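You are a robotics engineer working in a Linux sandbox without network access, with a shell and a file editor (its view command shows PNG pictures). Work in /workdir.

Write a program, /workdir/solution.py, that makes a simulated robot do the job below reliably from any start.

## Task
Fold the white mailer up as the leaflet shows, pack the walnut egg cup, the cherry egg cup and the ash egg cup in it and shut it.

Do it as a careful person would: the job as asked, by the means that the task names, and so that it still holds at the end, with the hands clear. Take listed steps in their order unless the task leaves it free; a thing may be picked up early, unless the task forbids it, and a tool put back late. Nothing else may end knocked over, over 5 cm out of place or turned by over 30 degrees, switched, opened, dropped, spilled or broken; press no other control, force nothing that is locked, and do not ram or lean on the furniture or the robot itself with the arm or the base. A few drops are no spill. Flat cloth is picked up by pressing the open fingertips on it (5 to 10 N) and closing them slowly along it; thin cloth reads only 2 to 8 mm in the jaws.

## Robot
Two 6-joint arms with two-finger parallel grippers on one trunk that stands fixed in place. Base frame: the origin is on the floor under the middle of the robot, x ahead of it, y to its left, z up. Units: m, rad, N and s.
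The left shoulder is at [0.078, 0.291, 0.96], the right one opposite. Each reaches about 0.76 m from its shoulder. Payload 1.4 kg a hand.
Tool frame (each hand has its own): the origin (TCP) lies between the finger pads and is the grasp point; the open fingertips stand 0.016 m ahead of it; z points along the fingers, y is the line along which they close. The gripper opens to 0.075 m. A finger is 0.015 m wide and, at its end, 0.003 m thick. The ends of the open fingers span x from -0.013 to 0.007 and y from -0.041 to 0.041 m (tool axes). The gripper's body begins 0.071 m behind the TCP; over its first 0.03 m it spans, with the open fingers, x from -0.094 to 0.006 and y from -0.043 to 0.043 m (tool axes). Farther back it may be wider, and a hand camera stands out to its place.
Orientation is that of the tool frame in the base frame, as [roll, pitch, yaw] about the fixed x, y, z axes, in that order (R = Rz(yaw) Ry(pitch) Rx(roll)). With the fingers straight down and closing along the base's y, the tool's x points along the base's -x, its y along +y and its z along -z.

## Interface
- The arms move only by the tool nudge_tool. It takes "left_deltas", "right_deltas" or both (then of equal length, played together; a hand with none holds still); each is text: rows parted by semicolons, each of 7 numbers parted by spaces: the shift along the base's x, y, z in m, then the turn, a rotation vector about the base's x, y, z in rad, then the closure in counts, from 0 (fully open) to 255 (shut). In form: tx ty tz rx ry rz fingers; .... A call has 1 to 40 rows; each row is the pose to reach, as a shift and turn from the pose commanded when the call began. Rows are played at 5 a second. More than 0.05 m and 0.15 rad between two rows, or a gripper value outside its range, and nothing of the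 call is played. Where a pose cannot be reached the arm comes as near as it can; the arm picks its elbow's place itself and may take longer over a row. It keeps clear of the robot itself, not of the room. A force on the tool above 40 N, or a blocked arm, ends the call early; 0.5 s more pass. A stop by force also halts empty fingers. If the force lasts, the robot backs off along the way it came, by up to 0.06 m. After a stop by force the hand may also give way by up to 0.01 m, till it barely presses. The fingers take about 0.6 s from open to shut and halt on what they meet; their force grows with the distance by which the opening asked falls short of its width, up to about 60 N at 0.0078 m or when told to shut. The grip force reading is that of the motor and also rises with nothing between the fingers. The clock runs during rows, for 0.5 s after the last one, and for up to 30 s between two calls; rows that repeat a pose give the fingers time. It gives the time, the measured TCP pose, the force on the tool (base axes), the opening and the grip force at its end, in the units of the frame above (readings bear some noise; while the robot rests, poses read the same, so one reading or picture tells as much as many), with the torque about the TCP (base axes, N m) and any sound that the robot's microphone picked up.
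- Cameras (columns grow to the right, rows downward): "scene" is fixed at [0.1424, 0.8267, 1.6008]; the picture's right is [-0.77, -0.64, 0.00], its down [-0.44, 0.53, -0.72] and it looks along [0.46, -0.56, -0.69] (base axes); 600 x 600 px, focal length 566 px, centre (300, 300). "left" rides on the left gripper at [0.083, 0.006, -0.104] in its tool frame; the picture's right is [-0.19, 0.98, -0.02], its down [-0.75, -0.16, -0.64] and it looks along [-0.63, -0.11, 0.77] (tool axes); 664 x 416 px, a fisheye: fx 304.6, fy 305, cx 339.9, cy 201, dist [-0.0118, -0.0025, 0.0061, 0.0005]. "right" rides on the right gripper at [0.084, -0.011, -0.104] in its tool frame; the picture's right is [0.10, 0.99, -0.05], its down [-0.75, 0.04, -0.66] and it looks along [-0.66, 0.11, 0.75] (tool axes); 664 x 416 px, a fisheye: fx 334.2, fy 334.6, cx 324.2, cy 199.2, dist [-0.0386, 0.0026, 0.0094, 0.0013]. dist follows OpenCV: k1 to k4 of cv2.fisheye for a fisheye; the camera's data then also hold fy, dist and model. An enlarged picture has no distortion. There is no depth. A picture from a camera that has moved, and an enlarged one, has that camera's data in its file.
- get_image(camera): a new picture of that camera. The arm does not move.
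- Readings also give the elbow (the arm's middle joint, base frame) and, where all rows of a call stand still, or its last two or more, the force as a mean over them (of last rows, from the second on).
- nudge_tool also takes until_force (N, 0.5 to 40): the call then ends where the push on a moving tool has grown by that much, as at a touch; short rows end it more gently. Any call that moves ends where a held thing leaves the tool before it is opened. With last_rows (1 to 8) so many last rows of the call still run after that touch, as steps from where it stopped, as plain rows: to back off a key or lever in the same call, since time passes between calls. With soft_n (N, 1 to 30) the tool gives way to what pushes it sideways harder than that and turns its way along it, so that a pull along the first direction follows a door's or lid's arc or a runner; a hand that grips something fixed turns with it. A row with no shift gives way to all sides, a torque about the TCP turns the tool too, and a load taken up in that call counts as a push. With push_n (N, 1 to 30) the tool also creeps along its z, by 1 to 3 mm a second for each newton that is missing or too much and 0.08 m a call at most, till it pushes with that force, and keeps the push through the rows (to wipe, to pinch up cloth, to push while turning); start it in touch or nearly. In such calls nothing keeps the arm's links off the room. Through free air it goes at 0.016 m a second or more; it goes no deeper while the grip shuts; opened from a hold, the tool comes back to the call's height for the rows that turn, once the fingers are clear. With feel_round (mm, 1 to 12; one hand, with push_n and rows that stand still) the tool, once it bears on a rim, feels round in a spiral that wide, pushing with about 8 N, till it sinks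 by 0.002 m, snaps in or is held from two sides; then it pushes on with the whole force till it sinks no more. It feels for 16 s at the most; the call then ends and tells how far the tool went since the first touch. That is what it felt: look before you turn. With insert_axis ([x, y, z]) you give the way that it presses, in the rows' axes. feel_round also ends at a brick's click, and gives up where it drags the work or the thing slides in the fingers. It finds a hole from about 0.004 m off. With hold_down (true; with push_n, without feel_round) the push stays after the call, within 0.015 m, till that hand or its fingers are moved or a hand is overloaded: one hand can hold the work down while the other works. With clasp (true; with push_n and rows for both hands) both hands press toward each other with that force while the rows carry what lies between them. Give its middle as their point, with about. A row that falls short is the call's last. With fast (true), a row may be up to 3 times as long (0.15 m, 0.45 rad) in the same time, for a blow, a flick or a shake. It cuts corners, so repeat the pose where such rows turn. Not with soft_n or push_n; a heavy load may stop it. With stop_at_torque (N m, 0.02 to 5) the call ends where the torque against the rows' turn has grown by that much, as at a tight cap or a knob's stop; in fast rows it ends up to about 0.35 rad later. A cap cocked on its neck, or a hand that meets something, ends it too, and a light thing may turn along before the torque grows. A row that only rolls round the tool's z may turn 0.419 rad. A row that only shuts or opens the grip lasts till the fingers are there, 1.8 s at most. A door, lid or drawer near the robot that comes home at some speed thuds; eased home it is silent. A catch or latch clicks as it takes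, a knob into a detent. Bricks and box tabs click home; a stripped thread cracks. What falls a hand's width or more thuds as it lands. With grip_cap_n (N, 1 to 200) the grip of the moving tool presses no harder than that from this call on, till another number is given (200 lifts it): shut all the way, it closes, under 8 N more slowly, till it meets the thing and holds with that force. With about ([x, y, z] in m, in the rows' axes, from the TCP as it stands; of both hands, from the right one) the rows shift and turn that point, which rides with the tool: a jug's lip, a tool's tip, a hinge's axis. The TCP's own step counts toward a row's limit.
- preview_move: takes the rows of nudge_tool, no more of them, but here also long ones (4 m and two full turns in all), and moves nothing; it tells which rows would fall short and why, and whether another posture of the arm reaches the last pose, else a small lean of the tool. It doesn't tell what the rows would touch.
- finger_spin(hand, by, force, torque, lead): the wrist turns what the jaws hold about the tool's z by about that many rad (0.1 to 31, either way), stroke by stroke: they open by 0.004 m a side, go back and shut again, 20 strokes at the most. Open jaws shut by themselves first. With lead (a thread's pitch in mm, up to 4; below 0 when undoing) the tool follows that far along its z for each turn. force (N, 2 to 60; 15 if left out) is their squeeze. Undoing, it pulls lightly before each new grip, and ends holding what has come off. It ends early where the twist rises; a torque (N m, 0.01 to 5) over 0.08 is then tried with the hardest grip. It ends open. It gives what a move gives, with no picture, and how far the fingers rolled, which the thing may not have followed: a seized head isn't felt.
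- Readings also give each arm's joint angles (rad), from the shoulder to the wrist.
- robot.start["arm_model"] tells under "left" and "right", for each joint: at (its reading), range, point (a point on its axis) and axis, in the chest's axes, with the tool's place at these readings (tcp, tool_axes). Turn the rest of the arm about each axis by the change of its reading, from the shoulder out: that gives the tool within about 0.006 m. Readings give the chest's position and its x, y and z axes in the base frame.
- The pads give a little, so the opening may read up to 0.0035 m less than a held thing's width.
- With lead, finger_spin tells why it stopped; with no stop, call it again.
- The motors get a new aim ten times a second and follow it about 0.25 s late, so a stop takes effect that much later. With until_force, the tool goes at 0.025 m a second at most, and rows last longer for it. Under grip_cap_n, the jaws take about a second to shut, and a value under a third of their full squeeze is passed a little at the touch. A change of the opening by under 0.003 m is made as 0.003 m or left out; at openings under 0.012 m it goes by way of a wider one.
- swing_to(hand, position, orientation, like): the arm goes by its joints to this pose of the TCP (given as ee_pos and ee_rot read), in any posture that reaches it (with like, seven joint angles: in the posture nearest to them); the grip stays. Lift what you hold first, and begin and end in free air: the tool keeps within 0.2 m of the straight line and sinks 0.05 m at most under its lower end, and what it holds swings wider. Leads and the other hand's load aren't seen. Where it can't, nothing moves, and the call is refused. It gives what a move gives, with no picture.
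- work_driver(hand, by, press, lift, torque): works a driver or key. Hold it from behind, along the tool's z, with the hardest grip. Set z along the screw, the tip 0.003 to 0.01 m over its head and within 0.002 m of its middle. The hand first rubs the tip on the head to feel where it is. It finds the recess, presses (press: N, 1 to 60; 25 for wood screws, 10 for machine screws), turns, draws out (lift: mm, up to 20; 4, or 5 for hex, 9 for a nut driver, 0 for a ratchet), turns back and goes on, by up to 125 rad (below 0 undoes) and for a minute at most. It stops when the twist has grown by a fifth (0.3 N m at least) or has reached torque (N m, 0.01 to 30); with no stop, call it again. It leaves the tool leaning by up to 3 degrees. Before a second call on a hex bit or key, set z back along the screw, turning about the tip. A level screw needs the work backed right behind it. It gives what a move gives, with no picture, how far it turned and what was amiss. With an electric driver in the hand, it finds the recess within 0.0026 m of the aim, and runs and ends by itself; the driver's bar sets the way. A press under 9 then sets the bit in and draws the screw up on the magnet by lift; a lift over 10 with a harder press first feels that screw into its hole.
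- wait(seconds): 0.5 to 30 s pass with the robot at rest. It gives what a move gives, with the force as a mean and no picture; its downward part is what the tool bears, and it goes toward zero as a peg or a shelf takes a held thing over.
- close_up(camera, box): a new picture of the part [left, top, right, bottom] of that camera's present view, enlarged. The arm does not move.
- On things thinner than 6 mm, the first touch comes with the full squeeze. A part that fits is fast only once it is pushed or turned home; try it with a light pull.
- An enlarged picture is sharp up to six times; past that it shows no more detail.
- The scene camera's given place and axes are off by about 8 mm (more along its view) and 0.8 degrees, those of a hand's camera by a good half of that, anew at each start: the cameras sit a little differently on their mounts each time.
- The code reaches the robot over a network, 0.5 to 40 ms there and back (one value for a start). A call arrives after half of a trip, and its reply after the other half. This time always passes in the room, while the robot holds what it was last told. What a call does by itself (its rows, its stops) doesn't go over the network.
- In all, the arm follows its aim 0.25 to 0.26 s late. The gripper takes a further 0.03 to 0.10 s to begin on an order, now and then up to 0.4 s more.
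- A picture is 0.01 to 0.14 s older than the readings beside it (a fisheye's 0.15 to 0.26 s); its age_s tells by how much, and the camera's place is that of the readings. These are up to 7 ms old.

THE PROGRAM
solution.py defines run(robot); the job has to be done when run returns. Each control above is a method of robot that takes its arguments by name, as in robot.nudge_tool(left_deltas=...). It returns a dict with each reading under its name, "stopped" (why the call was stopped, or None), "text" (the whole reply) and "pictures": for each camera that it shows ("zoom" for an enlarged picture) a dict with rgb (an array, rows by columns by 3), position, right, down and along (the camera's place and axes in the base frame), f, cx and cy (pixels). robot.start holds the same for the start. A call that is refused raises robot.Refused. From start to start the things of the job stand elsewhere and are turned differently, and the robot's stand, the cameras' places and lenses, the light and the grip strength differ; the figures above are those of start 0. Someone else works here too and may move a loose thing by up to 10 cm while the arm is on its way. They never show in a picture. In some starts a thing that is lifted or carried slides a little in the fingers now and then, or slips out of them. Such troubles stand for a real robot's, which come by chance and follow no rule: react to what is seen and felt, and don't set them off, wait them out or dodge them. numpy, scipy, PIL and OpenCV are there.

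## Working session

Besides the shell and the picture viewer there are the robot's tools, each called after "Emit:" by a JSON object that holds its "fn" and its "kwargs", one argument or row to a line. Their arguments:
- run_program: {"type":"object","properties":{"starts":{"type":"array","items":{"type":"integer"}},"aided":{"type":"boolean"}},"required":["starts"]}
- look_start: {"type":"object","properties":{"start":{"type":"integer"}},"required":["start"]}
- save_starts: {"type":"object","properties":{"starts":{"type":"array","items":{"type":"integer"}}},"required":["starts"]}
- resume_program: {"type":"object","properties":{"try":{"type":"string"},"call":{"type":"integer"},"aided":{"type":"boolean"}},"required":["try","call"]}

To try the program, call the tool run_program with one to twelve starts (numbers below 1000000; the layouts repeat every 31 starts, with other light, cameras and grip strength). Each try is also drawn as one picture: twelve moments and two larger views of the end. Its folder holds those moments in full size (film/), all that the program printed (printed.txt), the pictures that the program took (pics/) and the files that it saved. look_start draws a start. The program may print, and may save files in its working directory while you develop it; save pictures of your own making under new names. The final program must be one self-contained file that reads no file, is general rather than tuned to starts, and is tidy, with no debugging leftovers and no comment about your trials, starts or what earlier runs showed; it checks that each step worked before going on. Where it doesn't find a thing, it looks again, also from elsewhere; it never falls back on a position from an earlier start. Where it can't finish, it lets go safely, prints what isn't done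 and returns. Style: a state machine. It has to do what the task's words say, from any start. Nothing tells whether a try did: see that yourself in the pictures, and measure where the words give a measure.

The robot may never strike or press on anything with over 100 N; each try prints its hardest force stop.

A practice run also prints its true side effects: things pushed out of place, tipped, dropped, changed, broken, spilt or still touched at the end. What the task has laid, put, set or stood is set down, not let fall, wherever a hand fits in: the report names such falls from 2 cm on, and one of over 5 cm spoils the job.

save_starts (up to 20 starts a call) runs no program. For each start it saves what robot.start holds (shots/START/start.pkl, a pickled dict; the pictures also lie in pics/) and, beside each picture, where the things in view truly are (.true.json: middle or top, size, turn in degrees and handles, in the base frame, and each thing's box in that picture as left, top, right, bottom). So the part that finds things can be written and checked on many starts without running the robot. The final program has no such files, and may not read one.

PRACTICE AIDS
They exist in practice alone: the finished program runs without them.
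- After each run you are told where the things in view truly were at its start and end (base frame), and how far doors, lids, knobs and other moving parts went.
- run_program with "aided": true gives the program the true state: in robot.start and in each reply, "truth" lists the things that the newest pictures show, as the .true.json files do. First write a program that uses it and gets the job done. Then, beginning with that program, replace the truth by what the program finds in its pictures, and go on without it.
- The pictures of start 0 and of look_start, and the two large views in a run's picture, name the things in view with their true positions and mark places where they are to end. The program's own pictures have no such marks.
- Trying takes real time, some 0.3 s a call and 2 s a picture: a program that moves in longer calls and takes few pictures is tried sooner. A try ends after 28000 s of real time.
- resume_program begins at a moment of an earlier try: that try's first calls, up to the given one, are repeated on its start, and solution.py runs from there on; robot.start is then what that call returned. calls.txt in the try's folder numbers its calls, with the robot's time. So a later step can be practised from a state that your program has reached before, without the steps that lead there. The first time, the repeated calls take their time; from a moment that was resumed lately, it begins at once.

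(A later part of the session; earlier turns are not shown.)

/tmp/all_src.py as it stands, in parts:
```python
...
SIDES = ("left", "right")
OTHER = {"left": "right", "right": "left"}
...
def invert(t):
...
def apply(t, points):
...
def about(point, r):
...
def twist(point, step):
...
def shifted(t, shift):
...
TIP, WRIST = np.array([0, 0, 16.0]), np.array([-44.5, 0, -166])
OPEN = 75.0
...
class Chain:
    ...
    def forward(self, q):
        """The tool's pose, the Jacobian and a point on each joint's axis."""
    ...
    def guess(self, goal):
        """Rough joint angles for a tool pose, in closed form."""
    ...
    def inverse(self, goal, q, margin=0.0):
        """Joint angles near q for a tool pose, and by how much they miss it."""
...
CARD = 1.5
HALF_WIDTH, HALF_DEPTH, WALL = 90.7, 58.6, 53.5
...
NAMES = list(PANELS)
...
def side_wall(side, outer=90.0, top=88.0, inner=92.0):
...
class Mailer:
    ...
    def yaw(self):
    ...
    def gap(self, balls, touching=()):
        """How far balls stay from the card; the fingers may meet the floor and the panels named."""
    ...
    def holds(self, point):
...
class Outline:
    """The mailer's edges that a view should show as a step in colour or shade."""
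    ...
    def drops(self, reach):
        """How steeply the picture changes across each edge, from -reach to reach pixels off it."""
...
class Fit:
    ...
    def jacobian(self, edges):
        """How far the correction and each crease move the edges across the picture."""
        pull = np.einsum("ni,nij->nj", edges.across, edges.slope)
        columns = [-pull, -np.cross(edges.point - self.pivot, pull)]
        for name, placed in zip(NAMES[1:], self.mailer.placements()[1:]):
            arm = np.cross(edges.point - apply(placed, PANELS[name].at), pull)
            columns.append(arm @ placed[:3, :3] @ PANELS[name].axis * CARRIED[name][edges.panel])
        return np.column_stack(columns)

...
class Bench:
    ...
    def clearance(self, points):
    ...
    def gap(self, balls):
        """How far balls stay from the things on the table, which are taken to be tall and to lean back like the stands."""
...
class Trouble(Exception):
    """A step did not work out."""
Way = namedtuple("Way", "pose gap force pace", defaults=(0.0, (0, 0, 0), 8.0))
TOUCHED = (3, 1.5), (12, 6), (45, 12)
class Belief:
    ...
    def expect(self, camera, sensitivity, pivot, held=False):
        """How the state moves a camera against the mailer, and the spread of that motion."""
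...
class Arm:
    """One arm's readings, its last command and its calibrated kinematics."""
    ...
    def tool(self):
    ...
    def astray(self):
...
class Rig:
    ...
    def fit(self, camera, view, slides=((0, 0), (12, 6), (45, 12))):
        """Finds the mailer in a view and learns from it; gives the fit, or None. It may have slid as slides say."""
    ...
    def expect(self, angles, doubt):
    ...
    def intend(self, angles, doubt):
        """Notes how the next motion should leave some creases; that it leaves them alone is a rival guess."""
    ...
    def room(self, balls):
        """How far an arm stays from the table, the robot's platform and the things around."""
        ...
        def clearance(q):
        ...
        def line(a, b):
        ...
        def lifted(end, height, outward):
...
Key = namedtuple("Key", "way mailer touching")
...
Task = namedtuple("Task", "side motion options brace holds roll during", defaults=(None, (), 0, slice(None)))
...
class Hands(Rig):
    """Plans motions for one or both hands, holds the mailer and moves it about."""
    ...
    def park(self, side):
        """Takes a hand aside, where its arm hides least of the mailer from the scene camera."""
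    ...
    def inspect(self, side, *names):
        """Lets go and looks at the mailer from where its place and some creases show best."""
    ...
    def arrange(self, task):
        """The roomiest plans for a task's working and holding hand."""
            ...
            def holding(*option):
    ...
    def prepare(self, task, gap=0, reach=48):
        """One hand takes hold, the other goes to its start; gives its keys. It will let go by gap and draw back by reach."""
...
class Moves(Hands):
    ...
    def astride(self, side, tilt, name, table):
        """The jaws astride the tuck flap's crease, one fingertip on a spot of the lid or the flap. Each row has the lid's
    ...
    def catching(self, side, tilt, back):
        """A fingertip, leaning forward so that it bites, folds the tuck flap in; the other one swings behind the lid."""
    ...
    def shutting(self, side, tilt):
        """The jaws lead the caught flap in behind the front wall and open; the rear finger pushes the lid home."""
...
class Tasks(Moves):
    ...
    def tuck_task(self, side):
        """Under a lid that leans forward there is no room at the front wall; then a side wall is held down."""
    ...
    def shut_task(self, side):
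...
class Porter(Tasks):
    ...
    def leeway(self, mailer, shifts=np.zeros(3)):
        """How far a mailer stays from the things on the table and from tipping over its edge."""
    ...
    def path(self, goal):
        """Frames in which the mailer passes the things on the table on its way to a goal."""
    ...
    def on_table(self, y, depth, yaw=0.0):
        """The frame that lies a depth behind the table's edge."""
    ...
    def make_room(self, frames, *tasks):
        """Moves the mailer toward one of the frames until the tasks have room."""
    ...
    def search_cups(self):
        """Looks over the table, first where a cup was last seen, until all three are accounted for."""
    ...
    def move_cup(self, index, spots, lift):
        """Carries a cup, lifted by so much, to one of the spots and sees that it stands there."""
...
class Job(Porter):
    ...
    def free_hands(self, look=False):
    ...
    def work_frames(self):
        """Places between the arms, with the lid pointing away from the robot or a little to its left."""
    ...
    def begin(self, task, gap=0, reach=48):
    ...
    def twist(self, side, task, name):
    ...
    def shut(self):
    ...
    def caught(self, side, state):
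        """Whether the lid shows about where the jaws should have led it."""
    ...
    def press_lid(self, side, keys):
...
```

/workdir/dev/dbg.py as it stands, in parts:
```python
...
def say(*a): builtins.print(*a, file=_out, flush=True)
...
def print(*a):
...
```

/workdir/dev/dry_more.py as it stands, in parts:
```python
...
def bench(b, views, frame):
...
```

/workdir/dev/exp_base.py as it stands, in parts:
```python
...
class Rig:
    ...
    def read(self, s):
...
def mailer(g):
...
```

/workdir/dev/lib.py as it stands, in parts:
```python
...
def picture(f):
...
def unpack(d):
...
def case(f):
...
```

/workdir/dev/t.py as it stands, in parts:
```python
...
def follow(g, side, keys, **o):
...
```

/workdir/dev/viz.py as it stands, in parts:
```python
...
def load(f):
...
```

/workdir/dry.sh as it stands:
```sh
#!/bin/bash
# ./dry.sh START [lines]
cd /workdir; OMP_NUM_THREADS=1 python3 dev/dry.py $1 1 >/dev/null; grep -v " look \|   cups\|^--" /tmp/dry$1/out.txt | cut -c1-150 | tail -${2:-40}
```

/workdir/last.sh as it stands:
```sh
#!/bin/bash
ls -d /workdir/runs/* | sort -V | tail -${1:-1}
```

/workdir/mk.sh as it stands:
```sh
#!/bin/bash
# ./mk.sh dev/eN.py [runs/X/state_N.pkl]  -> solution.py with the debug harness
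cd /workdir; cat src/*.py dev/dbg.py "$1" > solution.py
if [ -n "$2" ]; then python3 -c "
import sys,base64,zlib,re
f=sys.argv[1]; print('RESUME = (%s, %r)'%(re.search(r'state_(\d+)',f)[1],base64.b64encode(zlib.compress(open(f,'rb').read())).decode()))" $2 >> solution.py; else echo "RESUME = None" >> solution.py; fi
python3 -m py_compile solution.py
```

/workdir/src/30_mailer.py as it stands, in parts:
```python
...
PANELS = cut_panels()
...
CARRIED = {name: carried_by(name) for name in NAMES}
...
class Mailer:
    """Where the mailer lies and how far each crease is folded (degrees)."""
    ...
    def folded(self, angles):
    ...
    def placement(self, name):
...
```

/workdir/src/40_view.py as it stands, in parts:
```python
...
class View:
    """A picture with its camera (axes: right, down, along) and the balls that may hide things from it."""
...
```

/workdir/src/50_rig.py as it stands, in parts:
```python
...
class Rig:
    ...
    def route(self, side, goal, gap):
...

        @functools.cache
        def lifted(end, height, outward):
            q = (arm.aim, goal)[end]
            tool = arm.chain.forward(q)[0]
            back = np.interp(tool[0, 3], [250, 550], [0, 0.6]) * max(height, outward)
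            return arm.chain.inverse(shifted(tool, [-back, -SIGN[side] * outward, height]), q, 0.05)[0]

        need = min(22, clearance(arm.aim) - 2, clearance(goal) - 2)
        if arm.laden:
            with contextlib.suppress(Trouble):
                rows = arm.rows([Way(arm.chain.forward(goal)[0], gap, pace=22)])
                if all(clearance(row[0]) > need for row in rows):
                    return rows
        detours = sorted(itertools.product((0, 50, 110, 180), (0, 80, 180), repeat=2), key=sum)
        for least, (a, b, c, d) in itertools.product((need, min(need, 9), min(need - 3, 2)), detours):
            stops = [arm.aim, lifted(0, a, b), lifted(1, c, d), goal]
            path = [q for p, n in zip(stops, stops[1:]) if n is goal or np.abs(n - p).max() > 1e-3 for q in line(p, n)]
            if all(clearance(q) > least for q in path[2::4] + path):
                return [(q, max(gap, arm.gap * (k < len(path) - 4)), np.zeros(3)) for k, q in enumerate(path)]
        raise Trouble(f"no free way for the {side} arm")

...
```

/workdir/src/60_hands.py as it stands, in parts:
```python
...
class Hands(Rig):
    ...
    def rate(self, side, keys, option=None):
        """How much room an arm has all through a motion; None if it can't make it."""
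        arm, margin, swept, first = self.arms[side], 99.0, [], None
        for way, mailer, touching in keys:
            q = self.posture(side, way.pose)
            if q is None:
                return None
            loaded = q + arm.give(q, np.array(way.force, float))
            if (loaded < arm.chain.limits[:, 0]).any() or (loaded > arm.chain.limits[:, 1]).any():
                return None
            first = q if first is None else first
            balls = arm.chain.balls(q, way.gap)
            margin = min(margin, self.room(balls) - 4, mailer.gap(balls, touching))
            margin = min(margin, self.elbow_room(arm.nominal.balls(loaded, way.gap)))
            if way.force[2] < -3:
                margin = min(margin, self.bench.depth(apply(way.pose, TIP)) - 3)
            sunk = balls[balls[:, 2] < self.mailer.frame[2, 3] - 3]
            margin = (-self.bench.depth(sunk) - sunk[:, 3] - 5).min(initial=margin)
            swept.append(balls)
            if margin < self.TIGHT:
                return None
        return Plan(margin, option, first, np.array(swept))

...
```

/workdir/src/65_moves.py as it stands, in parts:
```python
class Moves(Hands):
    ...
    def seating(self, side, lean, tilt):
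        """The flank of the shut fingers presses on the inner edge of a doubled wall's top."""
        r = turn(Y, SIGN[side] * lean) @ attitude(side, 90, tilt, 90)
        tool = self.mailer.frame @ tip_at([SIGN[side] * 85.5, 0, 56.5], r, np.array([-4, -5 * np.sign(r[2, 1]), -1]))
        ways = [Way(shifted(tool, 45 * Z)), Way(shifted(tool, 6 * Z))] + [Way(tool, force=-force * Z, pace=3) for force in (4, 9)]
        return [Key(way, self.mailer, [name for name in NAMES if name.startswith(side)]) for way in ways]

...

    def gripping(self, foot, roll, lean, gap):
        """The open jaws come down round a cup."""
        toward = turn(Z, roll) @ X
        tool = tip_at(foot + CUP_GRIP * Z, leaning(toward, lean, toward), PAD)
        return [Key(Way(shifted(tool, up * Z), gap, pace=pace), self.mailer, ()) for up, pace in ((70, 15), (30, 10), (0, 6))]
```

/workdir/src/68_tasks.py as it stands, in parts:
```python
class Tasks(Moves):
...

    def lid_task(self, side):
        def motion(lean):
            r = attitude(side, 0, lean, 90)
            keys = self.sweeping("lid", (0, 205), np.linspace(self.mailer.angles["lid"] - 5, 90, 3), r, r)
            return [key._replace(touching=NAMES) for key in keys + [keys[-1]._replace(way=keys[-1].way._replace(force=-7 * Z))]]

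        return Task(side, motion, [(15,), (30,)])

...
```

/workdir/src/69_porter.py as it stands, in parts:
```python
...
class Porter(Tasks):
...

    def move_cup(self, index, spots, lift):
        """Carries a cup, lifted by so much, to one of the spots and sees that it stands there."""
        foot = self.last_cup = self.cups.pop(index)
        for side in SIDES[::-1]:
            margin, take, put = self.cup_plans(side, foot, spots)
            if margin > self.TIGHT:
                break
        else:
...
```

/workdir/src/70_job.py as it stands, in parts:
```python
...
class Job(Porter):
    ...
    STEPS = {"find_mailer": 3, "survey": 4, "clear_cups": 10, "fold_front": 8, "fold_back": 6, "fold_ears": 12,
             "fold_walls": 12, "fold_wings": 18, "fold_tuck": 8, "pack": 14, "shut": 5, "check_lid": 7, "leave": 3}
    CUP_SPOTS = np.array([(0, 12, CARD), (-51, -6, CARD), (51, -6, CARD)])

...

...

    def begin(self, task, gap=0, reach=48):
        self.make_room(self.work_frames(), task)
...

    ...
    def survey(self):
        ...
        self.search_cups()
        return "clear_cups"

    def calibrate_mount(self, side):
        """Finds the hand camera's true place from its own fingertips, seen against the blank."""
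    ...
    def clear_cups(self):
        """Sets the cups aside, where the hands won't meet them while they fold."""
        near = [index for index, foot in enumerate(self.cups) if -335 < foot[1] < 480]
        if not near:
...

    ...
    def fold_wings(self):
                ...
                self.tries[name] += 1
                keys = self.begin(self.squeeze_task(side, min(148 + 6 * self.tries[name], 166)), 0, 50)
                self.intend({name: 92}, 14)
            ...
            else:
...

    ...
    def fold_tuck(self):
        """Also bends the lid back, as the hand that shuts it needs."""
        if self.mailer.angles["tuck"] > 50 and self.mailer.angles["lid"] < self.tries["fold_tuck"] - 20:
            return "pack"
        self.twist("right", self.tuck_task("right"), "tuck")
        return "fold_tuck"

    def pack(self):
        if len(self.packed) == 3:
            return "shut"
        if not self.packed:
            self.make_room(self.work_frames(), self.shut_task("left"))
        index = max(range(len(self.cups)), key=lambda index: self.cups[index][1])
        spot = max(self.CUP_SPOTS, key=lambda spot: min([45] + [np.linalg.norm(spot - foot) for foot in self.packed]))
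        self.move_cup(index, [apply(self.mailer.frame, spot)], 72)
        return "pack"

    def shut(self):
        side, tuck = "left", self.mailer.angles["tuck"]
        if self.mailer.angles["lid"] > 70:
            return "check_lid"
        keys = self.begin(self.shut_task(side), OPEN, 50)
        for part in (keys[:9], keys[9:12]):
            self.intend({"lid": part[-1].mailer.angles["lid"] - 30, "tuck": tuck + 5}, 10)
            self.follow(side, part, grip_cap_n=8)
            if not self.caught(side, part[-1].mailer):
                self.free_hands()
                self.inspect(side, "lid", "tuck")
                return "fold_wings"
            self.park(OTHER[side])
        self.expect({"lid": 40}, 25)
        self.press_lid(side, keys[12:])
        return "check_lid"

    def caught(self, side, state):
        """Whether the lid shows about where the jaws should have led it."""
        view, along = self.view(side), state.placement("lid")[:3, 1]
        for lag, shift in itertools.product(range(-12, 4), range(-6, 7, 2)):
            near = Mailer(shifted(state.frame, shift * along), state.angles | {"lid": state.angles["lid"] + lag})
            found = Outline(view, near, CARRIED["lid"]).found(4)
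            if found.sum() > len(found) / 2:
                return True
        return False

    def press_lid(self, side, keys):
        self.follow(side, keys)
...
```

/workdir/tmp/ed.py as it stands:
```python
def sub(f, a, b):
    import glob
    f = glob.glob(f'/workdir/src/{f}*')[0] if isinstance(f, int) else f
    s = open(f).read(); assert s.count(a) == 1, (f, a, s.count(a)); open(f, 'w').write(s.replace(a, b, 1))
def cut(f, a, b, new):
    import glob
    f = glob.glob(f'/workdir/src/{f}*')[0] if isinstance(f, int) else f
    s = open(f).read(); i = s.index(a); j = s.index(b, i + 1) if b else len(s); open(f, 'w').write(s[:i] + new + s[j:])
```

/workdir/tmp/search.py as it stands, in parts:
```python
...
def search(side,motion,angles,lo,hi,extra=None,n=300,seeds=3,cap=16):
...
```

View /workdir/tmp/m.png

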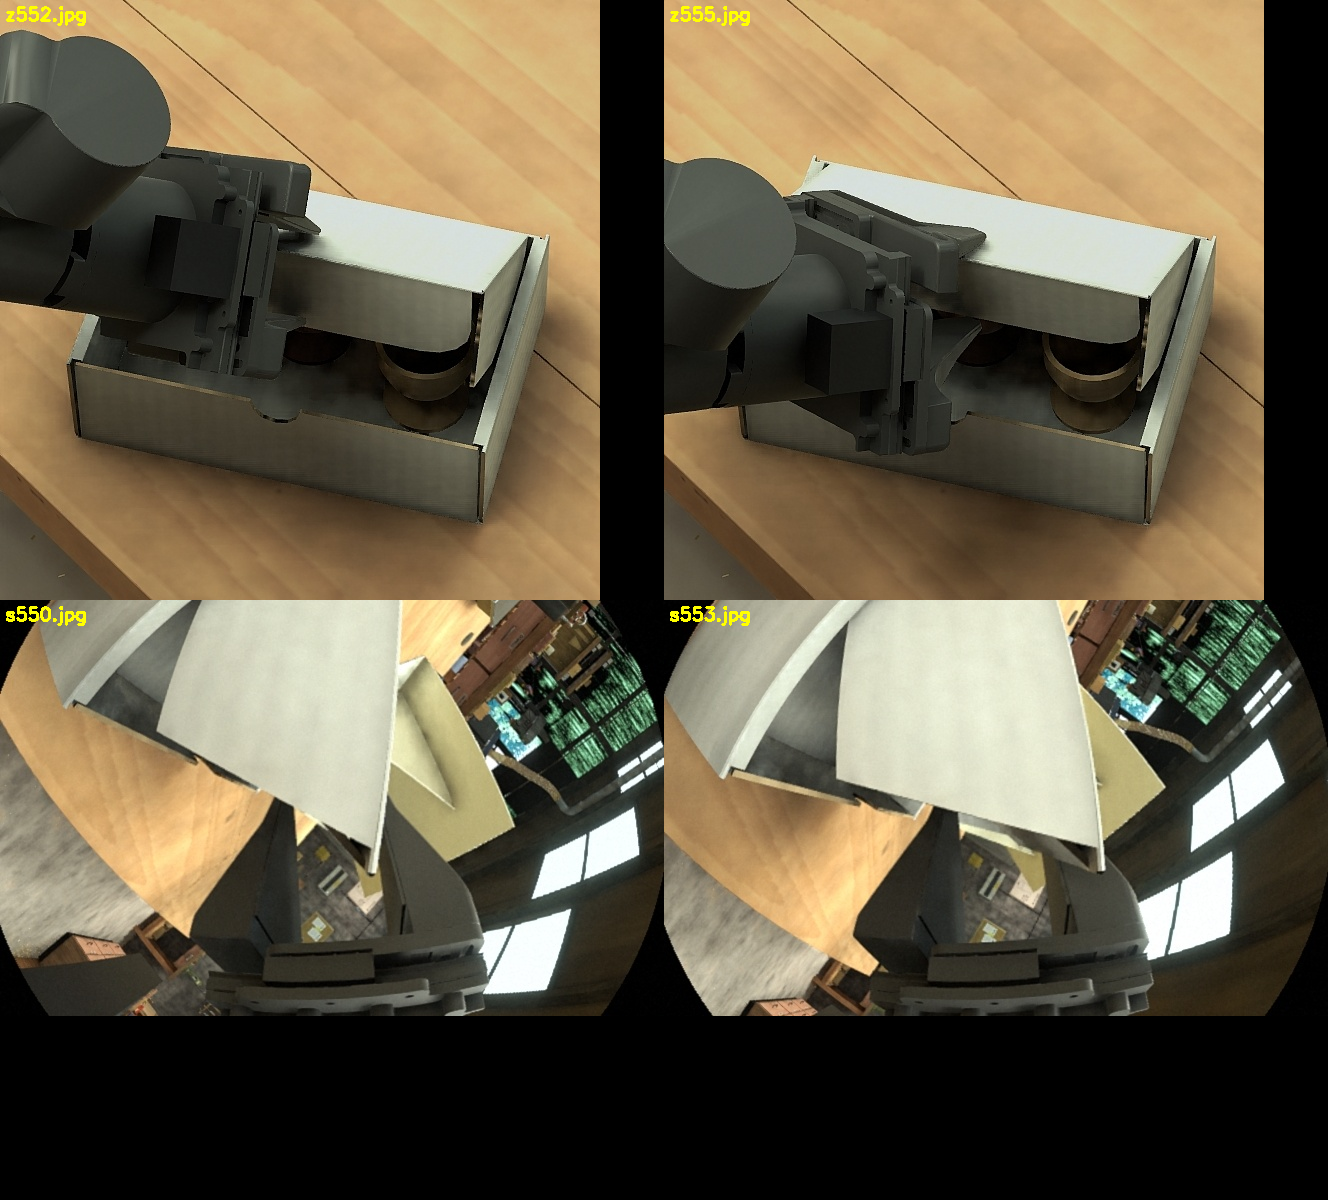

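```bash
cd /workdir && sed -n 110,150p src/40_view.py; grep -n "def holds" -A6 src/30_mailer.py; grep -n "def gap" -A12 src/30_mailer.py; cat > tmp/b6.py <<'E'
import sys; sys.path.insert(0,'/workdir/dev')
from lib import *
data=[]
for d in sorted(glob.glob('/workdir/runs/07[023]_start*')):
    out=open(d+'/out.txt').read()
    calls=[l.split() for l in open(d+'/calls.txt')]
    shots=[int(c[0]) for c in calls if c[-1] in('get_image','close_up')]
    pics=sorted(p for p in glob.glob(d+'/pics/*.png') if not os.path.basename(p).startswith('000'))
    m=re.search(r'MARK shut.*call (\d+)',out)
    if not m: continue
    last=None;k=0
    for n,p in zip(shots,pics):
        if n<int(m[1]) or 'left' not in p: continue
        f=f'{d}/v{n:03d}l.pkl'
        if os.path.exists(f): last=f;k=0; continue
        g,cam,v,true,box=case(last); g.fit('left',v,TOUCHED); arm=g.arms['left']
        pic=picture(p); read=View(pic).given@invert(invert(arm.read)@v.given)
        arm.q=arm.nominal.inverse(read,arm.nominal.guess(read))[0]; arm.opening=36
        view=g.view('left',pic)
        data.append((d[-11:]+f' {n}',{a:(b.astype(np.uint8) if a=='rgb' else b) for a,b in view.__dict__.items() if a not in('pale','soft')},g.mailer.frame,g.mailer.angles|{'lid':(5,50)[k],'tuck':118})); k+=1
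pickle.dump(data,open('/workdir/tmp/caught.pkl','wb')); print(len(data))
E
OMP_NUM_THREADS=1 python3 tmp/b6.py
```

```text
        self.point = (point + rim * CARD / 2)[keep]
        self.pixel = view.project(self.point)
        self.slope = np.stack([view.project(self.point + 0.1 * a) - self.pixel for a in np.eye(3)], -1) * 10
        run = unit(np.einsum("nij,nj->ni", self.slope, along[keep]))
        across = run[:, ::-1] * (1, -1)
        self.across = across * np.sign((across * np.einsum("nij,nj->ni", self.slope, aside[keep])).sum(1))[:, None]
        self.view = view

    def drops(self, reach):
        """How steeply the picture changes across each edge, from -reach to reach pixels off it."""
        offsets = np.arange(-reach - 4, reach + 2)
        line = self.view.sample(self.view.soft, self.pixel[:, None] + offsets[:, None] * self.across[:, None])
        drop = (line[:, 3:-2] - line[:, 5:]) / (ndimage.maximum_filter1d(line, 9, axis=1)[:, 4:-1] + 25)
        darker, browner = drop @ [0, 0.3, 0.7], drop @ [-1, 0, 1]
        return np.maximum(darker, -0.6 * darker) + self.free[:, None] * np.clip(1.5 * browner, -0.05, 1)

    def measure(self, reach):
        """For each edge, the distance to the likeliest step in the picture, and that step's clearness (0 to 1)."""
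        drop = self.drops(reach + 1)
        offsets = np.arange(-reach, reach + 1)
        peak = (drop[:, 1:-1] >= drop[:, :-2]) & (drop[:, 1:-1] >= drop[:, 2:])
        best = np.argmax(np.minimum(drop[:, 1:-1], 0.25) * peak * np.exp(-(offsets / reach) ** 2), 1)
        a, b, c = (drop[np.arange(len(best)), best + k] for k in range(3))
        fine = np.clip((a - c) / np.minimum(2 * (a - 2 * b + c), -1e-6), -0.5, 0.5)
        return offsets[best] + fine, np.clip((b - 0.03) / 0.06, 0, 1) * peak[np.arange(len(best)), best]

    def found(self, slack=1.5):
        """How surely each edge is there (0 to 1)."""
        off, clear = self.measure(int(2 * slack))
        return clear * np.exp(-(off / slack) ** 2 / 2)

    def evidence(self, slack=1.5):
        return float((self.found(slack) - np.where(self.free, 0.45, 0.3)).sum())


class Fit:
    """Fits a camera's correction (a twist about pivot) and the crease angles to the edges in one view."""

    def __init__(self, view, mailer, pivot, spread, doubt):
        self.view, self.mailer, self.pivot, self.spread = view, mailer, pivot, spread
        self.first_camera = view.camera
151:    def holds(self, point):
152-        return (np.abs(apply(invert(self.frame), point)[:2]) < (HALF_WIDTH, HALF_DEPTH)).all()
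153-
154-    def lies(self, name):
155-        return name == "floor" or self.angles[name] < 8 and self.lies(PANELS[name].parent)
156-
157-
141:    def gap(self, balls, touching=()):
142-        """How far balls stay from the card; the fingers may meet the floor and the panels named."""
143-        placed = self.placements()
144-        local = (balls[:, :3] - placed[:, None, :3, 3]) @ placed[:, :3, :3]
145-        cell = np.clip(local[..., :2] + MAP_ORIGIN, 0, len(PANEL_DISTANCE[0]) - 1)
146-        column, row = np.round(cell).astype(int).transpose(2, 0, 1)
147-        beside = PANEL_DISTANCE[np.arange(len(NAMES))[:, None], row, column] + np.abs(local[..., :2] + MAP_ORIGIN - cell).max(-1)
148-        allowed = np.array([name in touching or self.lies(name) for name in NAMES])[:, None] & (balls[:, 3] < FINGER)
149-        return float(np.where(allowed, 999, np.hypot(beside, local[..., 2]) - balls[:, 3] - 1).min())
150-
151-    def holds(self, point):
152-        return (np.abs(apply(invert(self.frame), point)[:2]) < (HALF_WIDTH, HALF_DEPTH)).all()
153-
56
```

```bash
cd /workdir && cat > tmp/b7.py <<'E'
import sys; sys.path.insert(0,'/workdir/dev')
from lib import *
def lid_lag(view, state):
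    crease, shifts = PANELS["tuck"].at, np.mgrid[-12:13:4, -16:17, -16:17].reshape(3, -1).T @ state.frame[:3, :3].T

    def likeness(lag):
        near = state.folded({"lid": state.angles["lid"] - lag})
        near.frame = shifted(near.frame, apply(state.placement("lid"), crease) - apply(near.placement("lid"), crease))
        edges = Outline(view, Mailer(near.frame, near.angles), CARRIED["lid"] & ~CARRIED["tuck"])
        clear = ndimage.maximum_filter1d(np.clip((edges.drops(80) - 0.03) / 0.06, 0, 1), 5)
        offsets = np.einsum("ni,nij->nj", edges.across, edges.slope) @ shifts.T
        return np.take_along_axis(clear, np.clip(offsets + 80.5, 0, 160).astype(int), 1).sum(0).max() / (len(clear) + 5)
    return {lag: likeness(lag) for lag in range(-6, 45, 2)}
for name,v,frame,angles in pickle.load(open('/workdir/tmp/caught.pkl','rb')):
    r=lid_lag(unpack(v),Mailer(frame,angles)); b=max(r,key=r.get)
    print(name[-10:].replace('start',''),b,f"{max(s for l,s in r.items() if l<15):.2f} {max(s for l,s in r.items() if l>15):.2f}",end=' | ')
E
time OMP_NUM_THREADS=1 python3 tmp/b7.py; sed -n 112,140p src/30_mailer.py
```

```text
1 398 -2 0.78 0.59 | 1 402 4 0.86 0.47 | tart10 481 4 0.86 0.55 | tart10 486 4 0.81 0.51 | tart13 414 2 0.79 0.62 | tart13 418 4 0.77 0.49 | 3 397 4 0.73 0.68 | 3 401 4 0.74 0.39 | 5 421 0 0.69 0.63 | 5 425 6 0.59 0.45 | 6 413 4 0.71 0.51 | 6 417 6 0.75 0.48 | 8 439 2 0.78 0.67 | 8 443 2 0.86 0.47 | tart15 456 2 0.77 0.63 | tart15 461 4 0.71 0.58 | tart33 429 4 0.79 0.66 | tart33 433 6 0.75 0.44 | tart35 484 0 0.77 0.64 | tart35 488 4 0.85 0.49 | tart36 440 4 0.79 0.58 | tart36 444 2 0.84 0.46 | tart38 424 4 0.87 0.57 | tart38 428 4 0.87 0.44 | tart41 451 2 0.79 0.58 | tart41 455 4 0.77 0.35 | tart42 450 0 0.83 0.55 | tart42 454 4 0.81 0.44 | tart45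 466 2 0.83 0.62 | tart45 470 2 0.73 0.51 | tart46 402 2 0.78 0.62 | tart46 406 4 0.73 0.42 | 9 463 4 0.62 0.61 | 9 467 6 0.77 0.45 | tart63 401 4 0.85 0.60 | tart63 405 4 0.76 0.42 | tart64 440 4 0.69 0.59 | tart64 444 4 0.69 0.41 | tart65 454 38 0.65 0.65 | tart65 458 2 0.76 0.49 | tart66 432 2 0.76 0.51 | tart66 436 4 0.89 0.39 | tart70 421 0 0.82 0.49 | tart70 425 4 0.81 0.35 | tart71 445 26 0.49 0.54 | tart71 449 8 0.67 0.39 | tart73 424 2 0.79 0.69 | tart73 428 14 0.62 0.60 | tart73 512 4 0.79 0.62 | tart73 516 6 0.80 0.47 | tart75 423 2 0.71 0.55 | tart75 427 10 0.66 0.53 | tart75 493 44 0.64 0.74 | tart75 497 0 0.47 0.39 | tart75 542 2 0.79 0.55 | tart75 546 4 0.76 0.51 |     """Where the mailer lies and how far each crease is folded (degrees)."""

    def __init__(self, frame, angles=None):
        self.frame, self.placed = frame, None
        self.angles = dict.fromkeys(NAMES[1:], 0.0) | (angles or {})

    def folded(self, angles):
        return Mailer(self.frame, self.angles | angles)

    def rolled(self, side, degrees):
        """The mailer with one side lifted off the table."""
        return Mailer(self.frame @ about(-100.0 * SIGN[side] * X, turn(Y, -SIGN[side] * degrees)), self.angles)

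    def yaw(self):
        return np.degrees(np.arctan2(self.frame[1, 0], self.frame[0, 0]))

    def placements(self):
        """For each panel, the transform from the flat blank into the base frame."""
        if self.placed is None:
            placed = {"floor": self.frame}
            for name in NAMES[1:]:
                panel = PANELS[name]
                placed[name] = placed[panel.parent] @ about(panel.at, turn(panel.axis, self.angles[name]))
            self.placed = np.array(list(placed.values()))
        return self.placed

    def placement(self, name):
        return self.placements()[NAMES.index(name)]

real	0m7.849s
user	0m6.456s
sys	0m1.389s
```

```bash
cd /workdir && python3 - <<'E'
s=open('tmp/b6.py').read()
s=s.replace("        view=g.view('left',pic)\n","        keys=g.catching('left',45,-36)+g.shutting('left',45); w=keys[(8,11)[k]].way.pose; print(d[-2:],n,(g.mailer.frame[:3,:3].T@(apply(arm.tool(),TIP)-apply(w,TIP))).round().astype(int),end=' | '); k+=1; continue\n").replace("pickle.dump(data,open('/workdir/tmp/caught.pkl','wb')); ","")
open('tmp/b8.py','w').write(s)
E
OMP_NUM_THREADS=1 python3 tmp/b8.py
```

```text
t1 398 [ 2 -3  1] | t1 402 [2 3 4] | 10 481 [ 1  2 -1] | 10 486 [1 6 3] | 13 414 [0 3 2] | 13 418 [0 3 4] | t3 397 [0 2 2] | t3 401 [1 2 4] | t5 421 [-1  0  1] | t5 425 [-1  5  5] | t6 413 [1 1 0] | t6 417 [1 5 6] | t8 439 [1 1 1] | t8 443 [0 2 4] | 15 456 [1 3 3] | 15 461 [1 4 6] | 33 429 [-2  3  1] | 33 433 [-2  5  4] | 35 484 [-2  3  4] | 35 488 [0 6 5] | 36 440 [1 4 2] | 36 444 [0 5 4] | 38 424 [1 3 3] | 38 428 [2 3 6] | 41 451 [1 3 2] | 41 455 [1 3 5] | 42 450 [1 0 1] | 42 454 [1 3 5] | 45 466 [0 3 2] | 45 470 [-1  3  4] | 46 402 [0 2 2] | 46 406 [-1  4  5] | t9 463 [2 7 3] | t9 467 [-2  3  7] | 63 401 [1 4 1] | 63 405 [0 5 4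] | 64 440 [-1  4 -1] | 64 444 [0 6 3] | 65 454 [0 5 0] | 65 458 [1 5 3] | 66 432 [ 0  0 -1] | 66 436 [0 4 4] | 70 421 [-1 -1 -1] | 70 425 [0 5 2] | 71 445 [3 9 0] | 71 449 [1 7 5] | 73 424 [0 2 3] | 73 428 [ 7 13 15] | 73 512 [-1  4 -1] | 73 516 [-2  5  2] | 75 423 [3 3 4] | 75 427 [3 5 7] | 75 493 [ 0 24 12] | 75 497 [13 14 28] | 75 542 [ 1  2 -1] | 75 546 [1 4 5] | 0
```

```bash
cd /workdir && cat > tmp/b9.py <<'E'
import glob,re
for d in sorted(glob.glob('/workdir/runs/07[023]_start*')):
    out=open(d+'/out.txt').read()
    if 'MARK shut' not in out: continue
    a=out.index('MARK fold_wings'); b=out.index('MARK pack'); c=out.find('MARK check_lid')
    s=d[-2:]+':'
    for w in('lw','rw'):
        for part,sep in ((out[a:b],'|'),(out[b:c],' ;')):
            v=[int(x) for x in re.findall(w+r'=(-?\d+)',part)]; v=[x for x in v if x>40]
            s+=' '.join(str(x) for i,x in enumerate(v) if i==0 or abs(x-v[i-1])>1)+sep
    print(s,end='   ')
E
python3 tmp/b9.py
```

```text
t1:62 90|87 ;62 91|91 ;   10:64 82 93|89 ;63 90|90 ;   13:63 93|93 ;63 91|91 ;   t3:62 90|90 ;63 86|86 ;   t5:63 92|92 89 ;62 91| ;   t6:62 94|94 ;63 93|93 ;   t8:64 79 93|92 ;63 87|86 ;   15:63 88|88 ;63 88|88 ;   33:64 91|88 ;62 85|85 ;   35:62 91|91 ;63 91|91 ;   36:62 91|91 ;62 86 93|93 ;   38:64 88 94|94 ;62 87|87 ;   41:64 93| ;63 86|86 ;   42:63 92| ;63 93|93 ;   45:64 85 94|88 ;63 89|89 ;   46:63 87|87 ;64 88|88 ;   t9:62 92|92 90 ;62 88|88 ;   63:62 90|89 ;62 87|87 ;   64:63 85 93|91 ;64 92|92 ;   65:64 89|89 ;62 90|90 ;   66:61 92|92 89 ;62 91|91 ;   70:64 90|88 ;63 91|91 ;   71:62 90 94|94 92 ;63 89|89 ;   73:63 91|91 ;63 93|80 82 98 ;   75:62 92|91 ;62 90|90 ;   
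```

```bash
cd /workdir && cat > tmp/e3.py <<'E'
import sys; sys.path.insert(0,'/workdir/tmp')
from ed import *
# route
cut(50,'''        need = min(22, clearance(arm.aim) - 2, clearance(goal) - 2)
''','''        raise Trouble(f"no free way''','''        def free(path, least):
            """Whether a path keeps clear by least; near its ends it need not be much clearer than they are."""
            stops = [arm.aim, *path]
            steps = [*range(3, len(path), 4), *np.arange(0.5, len(path), 0.5)]
            return all(clearance((stops[int(k)] + stops[int(k + 0.5)]) / 2)
                       > min(least, first + 2 * (k - 1), last + 2 * (len(path) - k - 1)) for k in steps)

        first, last = clearance(arm.aim) - 2, clearance(goal) - 2
        if arm.laden:
            with contextlib.suppress(Trouble):
                rows = arm.rows([Way(arm.chain.forward(goal)[0], gap, pace=22)])
                if free([row[0] for row in rows], min(22, first, last)):
                    return rows
        detours = sorted(itertools.product((0, 50, 110, 180), (0, 80, 180), repeat=2), key=sum)
        for least, (a, b, c, d) in itertools.product((22, 9, min(first - 3, last - 3, 2)), detours):
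            stops = [arm.aim, lifted(0, a, b), lifted(1, c, d), goal]
            path = [q for p, n in zip(stops, stops[1:]) if n is goal or np.abs(n - p).max() > 1e-3 for q in line(p, n)]
            if free(path, least):
                return [(q, max(gap, arm.gap * (k < len(path) - 4)), np.zeros(3)) for k, q in enumerate(path)]
''')
sub(60,'''            first = q if first is None else first
            balls = arm.chain.balls(q, way.gap)
            margin = min(margin, self.room(balls) - 4, mailer.gap(balls, touching))
''','''            first = q if first is None else first
            balls = arm.chain.balls(q, way.gap)
            margin = min(margin, self.room(balls) - 4, self.mailer.gap(balls) if q is first else mailer.gap(balls, touching))
''')
sub(65,'''        return [Key(way, self.mailer, [name for name in NAMES if name.startswith(side)]) for way in ways]''',
'''        return [Key(way, self.mailer, [*side_wall(side), side + " front ear", side + " back ear"]) for way in ways]''')
sub(65,'''    def gripping(self''','''    def releasing(self, side, tilt):
        """The jaws lead the lid back to where it rests and open."""
        return self.astride(side, tilt, "lid", [(22, 118, 0, 197, 45, 0, 0), (10, 80, 15, 197, OPEN, 0, 0)])

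    def gripping(self''')
sub(68,'''    def lid_task(self''','''    def cup_task(self, side, spot):
        def motion(roll, lean):
            return self.gripping(apply(self.mailer.frame, spot), roll, lean, 56)

        return Task(side, motion, [(roll, lean) for lean in (24, 36, 12) for roll in range(0, 360, 15)])

    def lid_task(self''')
sub(30,'''    def holds(self, point):
        return (np.abs(apply(invert(self.frame), point)[:2]) < (HALF_WIDTH, HALF_DEPTH)).all()''',
'''    def holds(self, foot):
        """Whether a cup stands inside, clear of where the lid's flaps come down."""
        return (np.abs(apply(invert(self.frame), foot)[:2] - (0, 12)) < (58, 34)).all()''')
sub(70,"min(148 + 6 * self.tries[name], 166)","min(154 + 6 * self.tries[name], 166)")
sub(70,"[(0, 12, CARD), (-51, -6, CARD), (51, -6, CARD)]","[(-50, -6, CARD), (0, 12, CARD), (50, -6, CARD)]")
cut(70,'''        if self.mailer.angles["tuck"] > 50 and''','''    def press_lid''','''        if self.mailer.angles["tuck"] > 50 and self.mailer.angles["lid"] < self.tries["fold_tuck"] - 20:
            self.packed = []  # Cups that are inside already may have slid, so they are looked for anew.
            return "pack"
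        self.twist("right", self.tuck_task("right"), "tuck")
        return "fold_tuck"

    def pack(self):
        frames = sorted(self.work_frames(), key=lambda frame: (-Mailer(frame).yaw(), abs(frame[1, 3] + 10)))
        if not self.packed:
            self.make_room(frames, self.shut_task("left"))
        self.search_cups()
        if not self.cups:
            self.inspect("right", "lid", "left wing", "right wing")
            return "shut" if min(self.mailer.angles[side + " wing"] for side in SIDES) > 83 else "fold_wings"
        index = max(range(len(self.cups)), key=lambda index: self.cups[index][1])
        spot = max(self.CUP_SPOTS, key=lambda spot: min([45] + [np.linalg.norm(spot - foot) for foot in self.packed]))
        task = self.cup_task("left" if self.cups[index][1] > 200 else "right", spot)
        if not self.arrange(task).work and self.leeway(self.mailer) > 0:
            self.make_room(frames, task)
        self.move_cup(index, [apply(self.mailer.frame, spot)], 72)
        return "pack"

    def shut(self):
        side, tuck = "left", self.mailer.angles["tuck"]
        if self.mailer.angles["lid"] > 70:
            return "check_lid"
        if self.mailer.angles["lid"] > -10:
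            return "fold_wings"
        arm, keys = self.arms[side], self.begin(self.shut_task(side), OPEN, 100)
        for part in (keys[:9], keys[9:12], keys[12:14]):
            self.intend({"lid": 0.6 * part[-1].mailer.angles["lid"] - 24, "tuck": tuck + 5}, 10)
            self.follow(side, part, grip_cap_n=8)
            if arm.astray() > 15 or arm.opening > arm.gap + 6:
                print("shut: the lid doesn't follow the jaws")
                self.follow(side, self.releasing(side, self.holding[side][0][0]))
                self.free_hands()
                self.inspect(side, "lid", "tuck", "left wing", "right wing")
                return "fold_wings"
            self.park(OTHER[side])
        self.expect({"lid": 40}, 25)
        self.press_lid(side, keys[14:])
        return "check_lid"

''')
sub(70,'"shut": 5','"shut": 7')
sub(70,'"pack": 14','"pack": 18')
sub(70,'"fold_tuck": 8','"fold_tuck": 10')
sub(70,'self.tries["fold_tuck"] - 20','min(self.tries["fold_tuck"], 6) - 20')
E
python3 tmp/e3.py; cat >> dev/dbg.py <<'E'
_follow = Hands.follow
def _spy_follow(g, side, keys, **o):
    _follow(g, side, keys, **o)
    if o.get("grip_cap_n") == 8: say(f"   astray {g.arms[side].astray():.0f} o={g.arms[side].opening:.0f}")
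Hands.follow = _spy_follow
E
cat dryall.sh; ./mk.sh dev/full.py && time ./dryall.sh 0 11 13 14
```

```text
#!/bin/bash
cd /workdir; S=${@:-$(seq 0 15)}; echo $S | tr ' ' '\n' | xargs -P2 -I{} sh -c './dry.sh {} 100 > tmp/d{}.txt'
for s in $S; do echo "$s: $(grep -o 'edge [^ ]*' tmp/d$s.txt | head -1| cut -c6-) d$(grep -c drag_plans tmp/d$s.txt) $(grep best_place tmp/d$s.txt | grep -v None| awk '{printf "%s%s ", $2, $3}') $(grep PRINT tmp/d$s.txt | grep -v "is folded" | head -1 | cut -c7-60) $(grep Error tmp/d$s.txt) $(tail -1 tmp/d$s.txt | cut -c19-)"; done
0: 386,4.2 d1 11(461,170,-86) 13(428,170,-110) 12(483,40,-90) 8(495,0,-62)    382
11: 264,1.7 d0 13(319,10,-110) 12(363,40,-90)    377
13: 266,-4.5 d1 11(359,65,-94) 13(325,50,-110) 12(369,40,-90) 8(411,0,-62)    400
14: 334,-3.8 d3 11(432,140,-94) 13(398,130,-110) 12(437,40,-90) 8(460,0,-62)    414
real	1m6.807s
user	1m56.973s
sys	0m3.305s
```

```bash
cd /workdir && cat > tmp/e3.py <<'E'
import sys; sys.path.insert(0,'/workdir/tmp')
from ed import *
sub(69,'''    def move_cup(self, index, spots, lift):
        """Carries a cup, lifted by so much, to one of the spots and sees that it stands there."""
        foot = self.last_cup = self.cups.pop(index)
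''','''    def choose_cup(self, rank):
        """Takes the cup of the lowest rank off the list of those that stand about."""
        self.last_cup, *self.cups = sorted(self.cups, key=rank)
        return self.last_cup

    def move_cup(self, foot, spots, lift):
        """Carries a cup, lifted by so much, to one of the spots and sees that it stands there."""
''')
cut(70,'''        near = [index for index''','''        return "clear_cups"

    def fold_front''','''        if not any(-335 < foot[1] < 480 for foot in self.cups):
            return "fold_front"
        foot = self.choose_cup(lambda foot: (foot[1] <= -335, foot[1]))
        spots = [self.on_table(y, depth)[:3, 3] for y in (-400, -485, 540) for depth in (70, 155, 240)]
        spots = [spot for spot in spots
                 if self.bench.clearance(spot) > 70 and all(np.linalg.norm(spot - other) > 78 for other in self.cups)]
        self.move_cup(foot, sorted(spots, key=lambda spot: np.linalg.norm(spot - foot)), 20)
''')
sub(70,'''    def begin(self, task''','''    def lid_frames(self):
        """The same places, first those that suit packing and shutting."""
        return sorted(self.work_frames(), key=lambda frame: (-round(Mailer(frame).yaw()), abs(frame[1, 3] + 10)))

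    def begin(self, task''')
cut(70,'''        frames = sorted(self.work_frames(), key=lambda frame: (-Mailer''','''        self.search_cups()
        if not self.cups:''','''        if not self.packed:
            self.make_room(self.lid_frames(), self.shut_task("left"))
''')
cut(70,'''        index = max(range(len(self.cups))''','''        return "pack"

    def shut''','''        foot = self.choose_cup(lambda foot: -foot[1])
        spot = max(self.CUP_SPOTS, key=lambda spot: min([45] + [np.linalg.norm(spot - other) for other in self.packed]))
        task = self.cup_task("left" if foot[1] > 200 else "right", spot)
        if not self.arrange(task).work:
            self.make_room(self.lid_frames(), task)
        self.move_cup(foot, [apply(self.mailer.frame, spot)], 72)
''')
sub(70,'''        arm, keys = self.arms[side], self.begin(self.shut_task(side), OPEN, 100)
''','''        self.make_room(self.lid_frames(), self.shut_task(side))
        arm, keys = self.arms[side], self.prepare(self.shut_task(side), OPEN, 100)
''')
E
python3 tmp/e3.py; cat > dev/t.py <<'E'
_a = Arm.astray
def astray(self):
    if self.side == "left" and self.gap == 36 and not astray.done and self.tool()[2, 3] - G.mailer.frame[2, 3] < 132:
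        astray.done = True; return 20
    return _a(self)
astray.done = False
Arm.astray = astray
E
./mk.sh dev/t.py runs/073_start75/state_521.pkl
```

```text
(no output)
```

Emit:
{"fn": "resume_program", "kwargs": {
  "try": "073_start75",
  "call": 521,
  "aided": true
}}

```text
start 75: the program ran to its end; ended at 1957 s after 60 calls; force stops 0; side effects: none; picture: runs/078_start75/film.png
truly, at the start (base frame, m): white mailer middle [0.41, 0.018, 0.746], turned -72.0 degrees; walnut egg cup middle [0.436, -0.306, 0.768], turned -77.0 degrees; white mailer inside top [0.414, 0.019, 0.747], turned -72.0 degrees; cherry egg cup middle [0.31, -0.228, 0.768], turned -109.0 degrees; ash egg cup middle [0.39, -0.217, 0.768], turned -77.0 degrees; white mailer front wall middle [0.329, -0.008, 0.746], turned to 0.0 degrees (shut 90.0, open 0.0); white mailer left front ear middle [0.295, 0.101, 0.746], turned to -0.0 degrees (shut 90.0, open 0.0); white mailer left outer wall middle [0.374, 0.13, 0.746], turned to 0.0 degrees (shut 90.0, open 0.0); white mailer left wall top middle [0.365, 0.158, 0.746], turned to 0.0 degrees (shut 90.0, open 0.0); white mailer left inner wall middle [0.356, 0.186, 0.746], turned to 0.0 degrees (shut 90.0, open 0.0); white mailer right front ear middle [0.365, -0.116, 0.746], turned to -0.0 degrees (shut 90.0, open 0.0); white mailer right outer wall middle [0.446, -0.094, 0.746], turned to 0.0 degrees (shut 90.0, open 0.0); white mailer left back ear middle [0.455, 0.152, 0.746], turned to 0.0 degrees (shut 90.0, open 0.0); white mailer back wall middle [0.491, 0.044, 0.746], turned to -0.0 degrees (shut 90.0, open 0.0); white mailer right inner wall middle [0.464, -0.15, 0.746], turned to 0.0 degrees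 (shut 90.0, open 0.0); white mailer right wall top middle [0.455, -0.122, 0.746], turned to 0.0 degrees (shut 90.0, open 0.0)
truly, at the end (base frame, m): white mailer middle [0.397, -0.003, 0.746], turned -60.0 degrees; walnut egg cup middle [0.412, 0.013, 0.77], turned -63.0 degrees; white mailer inside top [0.401, -0.001, 0.747], turned -60.0 degrees; cherry egg cup middle [0.383, 0.061, 0.77], turned -117.0 degrees; ash egg cup middle [0.422, -0.048, 0.77], turned 29.0 degrees
truly, parts that move: white mailer front wall turns from 90 (shut) to 0 (open) degrees: 0 at the start, 0 to 91.4 on the way, 90.6 at the end; white mailer left front ear turns from 90 (shut) to 0 (open) degrees: -0 at the start, -0 to 89.5 on the way, 89.5 at the end; white mailer left outer wall turns from 90 (shut) to 0 (open) degrees: 0 at the start, 0 to 89.5 on the way, 89.5 at the end; white mailer left wall top turns from 90 (shut) to 0 (open) degrees: 0 at the start, 0 to 88.3 on the way, 88.3 at the end; white mailer left inner wall turns from 90 (shut) to 0 (open) degrees: 0 at the start, 0 to 90.9 on the way, 90.9 at the end; white mailer right front ear turns from 90 (shut) to 0 (open) degrees: -0 at the start, -0 to 89.5 on the way, 89.5 at the end; white mailer right outer wall turns from 90 (shut) to 0 (open) degrees: 0 at the start, 0 to 89.5 on the way, 89.5 at the end; white mailer left back ear turns from 90 (shut) to 0 (open) degrees: 0 at the start, 0 to 89.5 on the way, 89.5 at the end
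```

```bash
cd /workdir && cut -c1-170 $(./last.sh)/out.txt
```

```text
-- shut 521
  best_place 8 (400,0,-62) 0s
[528] look r 0.79x471 0.9s box=[358  -7 746],-85,0 est=[354.9  -5.6 748. ],-84.4  rw=90/92
  carry right (400,0,-62) 25s
[533] look r 0.79x489 0.7s box=[401  -2 746],-62,0 est=[396.4  -0.7 748. ],-61.3  front=89/90 lid=-28/-29 lw=91/94~3 rw=90/90
[535] look r 0.83x647 0.3s box=[401  -2 746],-62,0 est=[397.6  -1.1 748. ],-61.6  tuck=63/60
[537] look r 0.82x499 0.2s box=[401  -2 746],-62,0 est=[396.9  -0.9 748. ],-62.0 
[541] look l 0.85x328 0.1s box=[402  -1 746],-62,0 est=[397.6  -0.6 748. ],-62.0  front=91/90 tuck=63/62 lw=91/91
   astray 3 o=35
   astray 20 o=35
   astray 34 o=36
PRINT shut: the lid doesn't follow the jaws
[554] look l 0.84x680 3.5s box=[397  -3 746],-60,0 est=[395.8  -1.6 748. ],-59.7  lid=21/22 tuck=79/80 lw=88/87 rw=90/87
=== MARK fold_wings t=0 real=146 call 554
=== MARK fold_tuck t=0 real=146 call 554
  best_place -3 None 2s
PRINT fold_tuck: there is no place for the next fold
[555] look s 0.90x265 0.1s box=[397  -3 746],-60,0 est=[394.1  -1.2 748.1],-60.1  rw=90/87
[558] look r 0.81x823 0.3s box=[397  -3 746],-60,0 est=[393.1   0.3 748.1],-60.2  tuck=79/78 rw=90/90
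[560] look r 0.84x696 0.1s box=[397  -3 746],-60,0 est=[393.1  -0.5 748. ],-59.9 
  search_cups [] true [412  13 770] [383  61 770] [422 -48 770] edge 274,-4.5 0s
-- fold_tuck 560
  best_place -3 None 2s
PRINT fold_tuck: there is no place for the next fold
[561] look s 0.82x327 0.2s box=[397  -3 746],-60,0 est=[394.2  -1.  748. ],-60.0 
[564] look r 0.86x616 0.1s box=[397  -3 746],-60,0 est=[394.9  -0.6 748.1],-59.9  lw=88/85
  search_cups [] true [412  13 770] [383  61 770] [422 -48 770] edge 274,-4.5 0s
-- fold_tuck 564
  best_place -3 None 2s
PRINT fold_tuck: there is no place for the next fold
[565] look s 0.86x311 0.1s box=[397  -3 746],-60,0 est=[394.7  -0.6 748.1],-59.9  lw=88/85
[568] look r 0.82x841 0.2s box=[397  -3 746],-60,0 est=[392.4   0.9 748.1],-60.0  lw=88/85
[570] look r 0.78x683 0.3s box=[397  -3 746],-60,0 est=[396.5  -0.5 747.8],-60.3  lw=88/83
[572] look r 0.81x772 1.8s box=[397  -3 746],-60,0 est=[393.    1.4 747.8],-60.0  lw=88/83
  search_cups [] true [412  13 770] [383  61 770] [422 -48 770] edge 274,-4.5 0s
-- fold_tuck 572
  best_place -3 None 2s
PRINT fold_tuck: there is no place for the next fold
[573] look s 0.88x475 0.1s box=[397  -3 746],-60,0 est=[394.2  -0.9 747.8],-60.0  lw=88/85
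[576] look r 0.86x671 0.1s box=[397  -3 746],-60,0 est=[393.   -0.3 747.7],-60.3 
  search_cups [] true [412  13 770] [383  61 770] [422 -48 770] edge 274,-4.5 0s
-- fold_tuck 576
  best_place -3 None 2s
PRINT fold_tuck: there is no place for the next fold
[577] look s 0.83x316 0.2s box=[397  -3 746],-60,0 est=[394.1  -0.9 747.8],-60.0 
[580] look r 0.88x687 0.1s box=[397  -3 746],-60,0 est=[393.8   0.6 747.8],-60.2 
  search_cups [] true [412  13 770] [383  61 770] [422 -48 770] edge 274,-4.5 0s
-- fold_tuck 580
  best_place -3 None 2s
PRINT fold_tuck: there is no place for the next fold
PRINT Not done: fold tuck, pack, shut, check lid, leave
=== MARK end call 581
```

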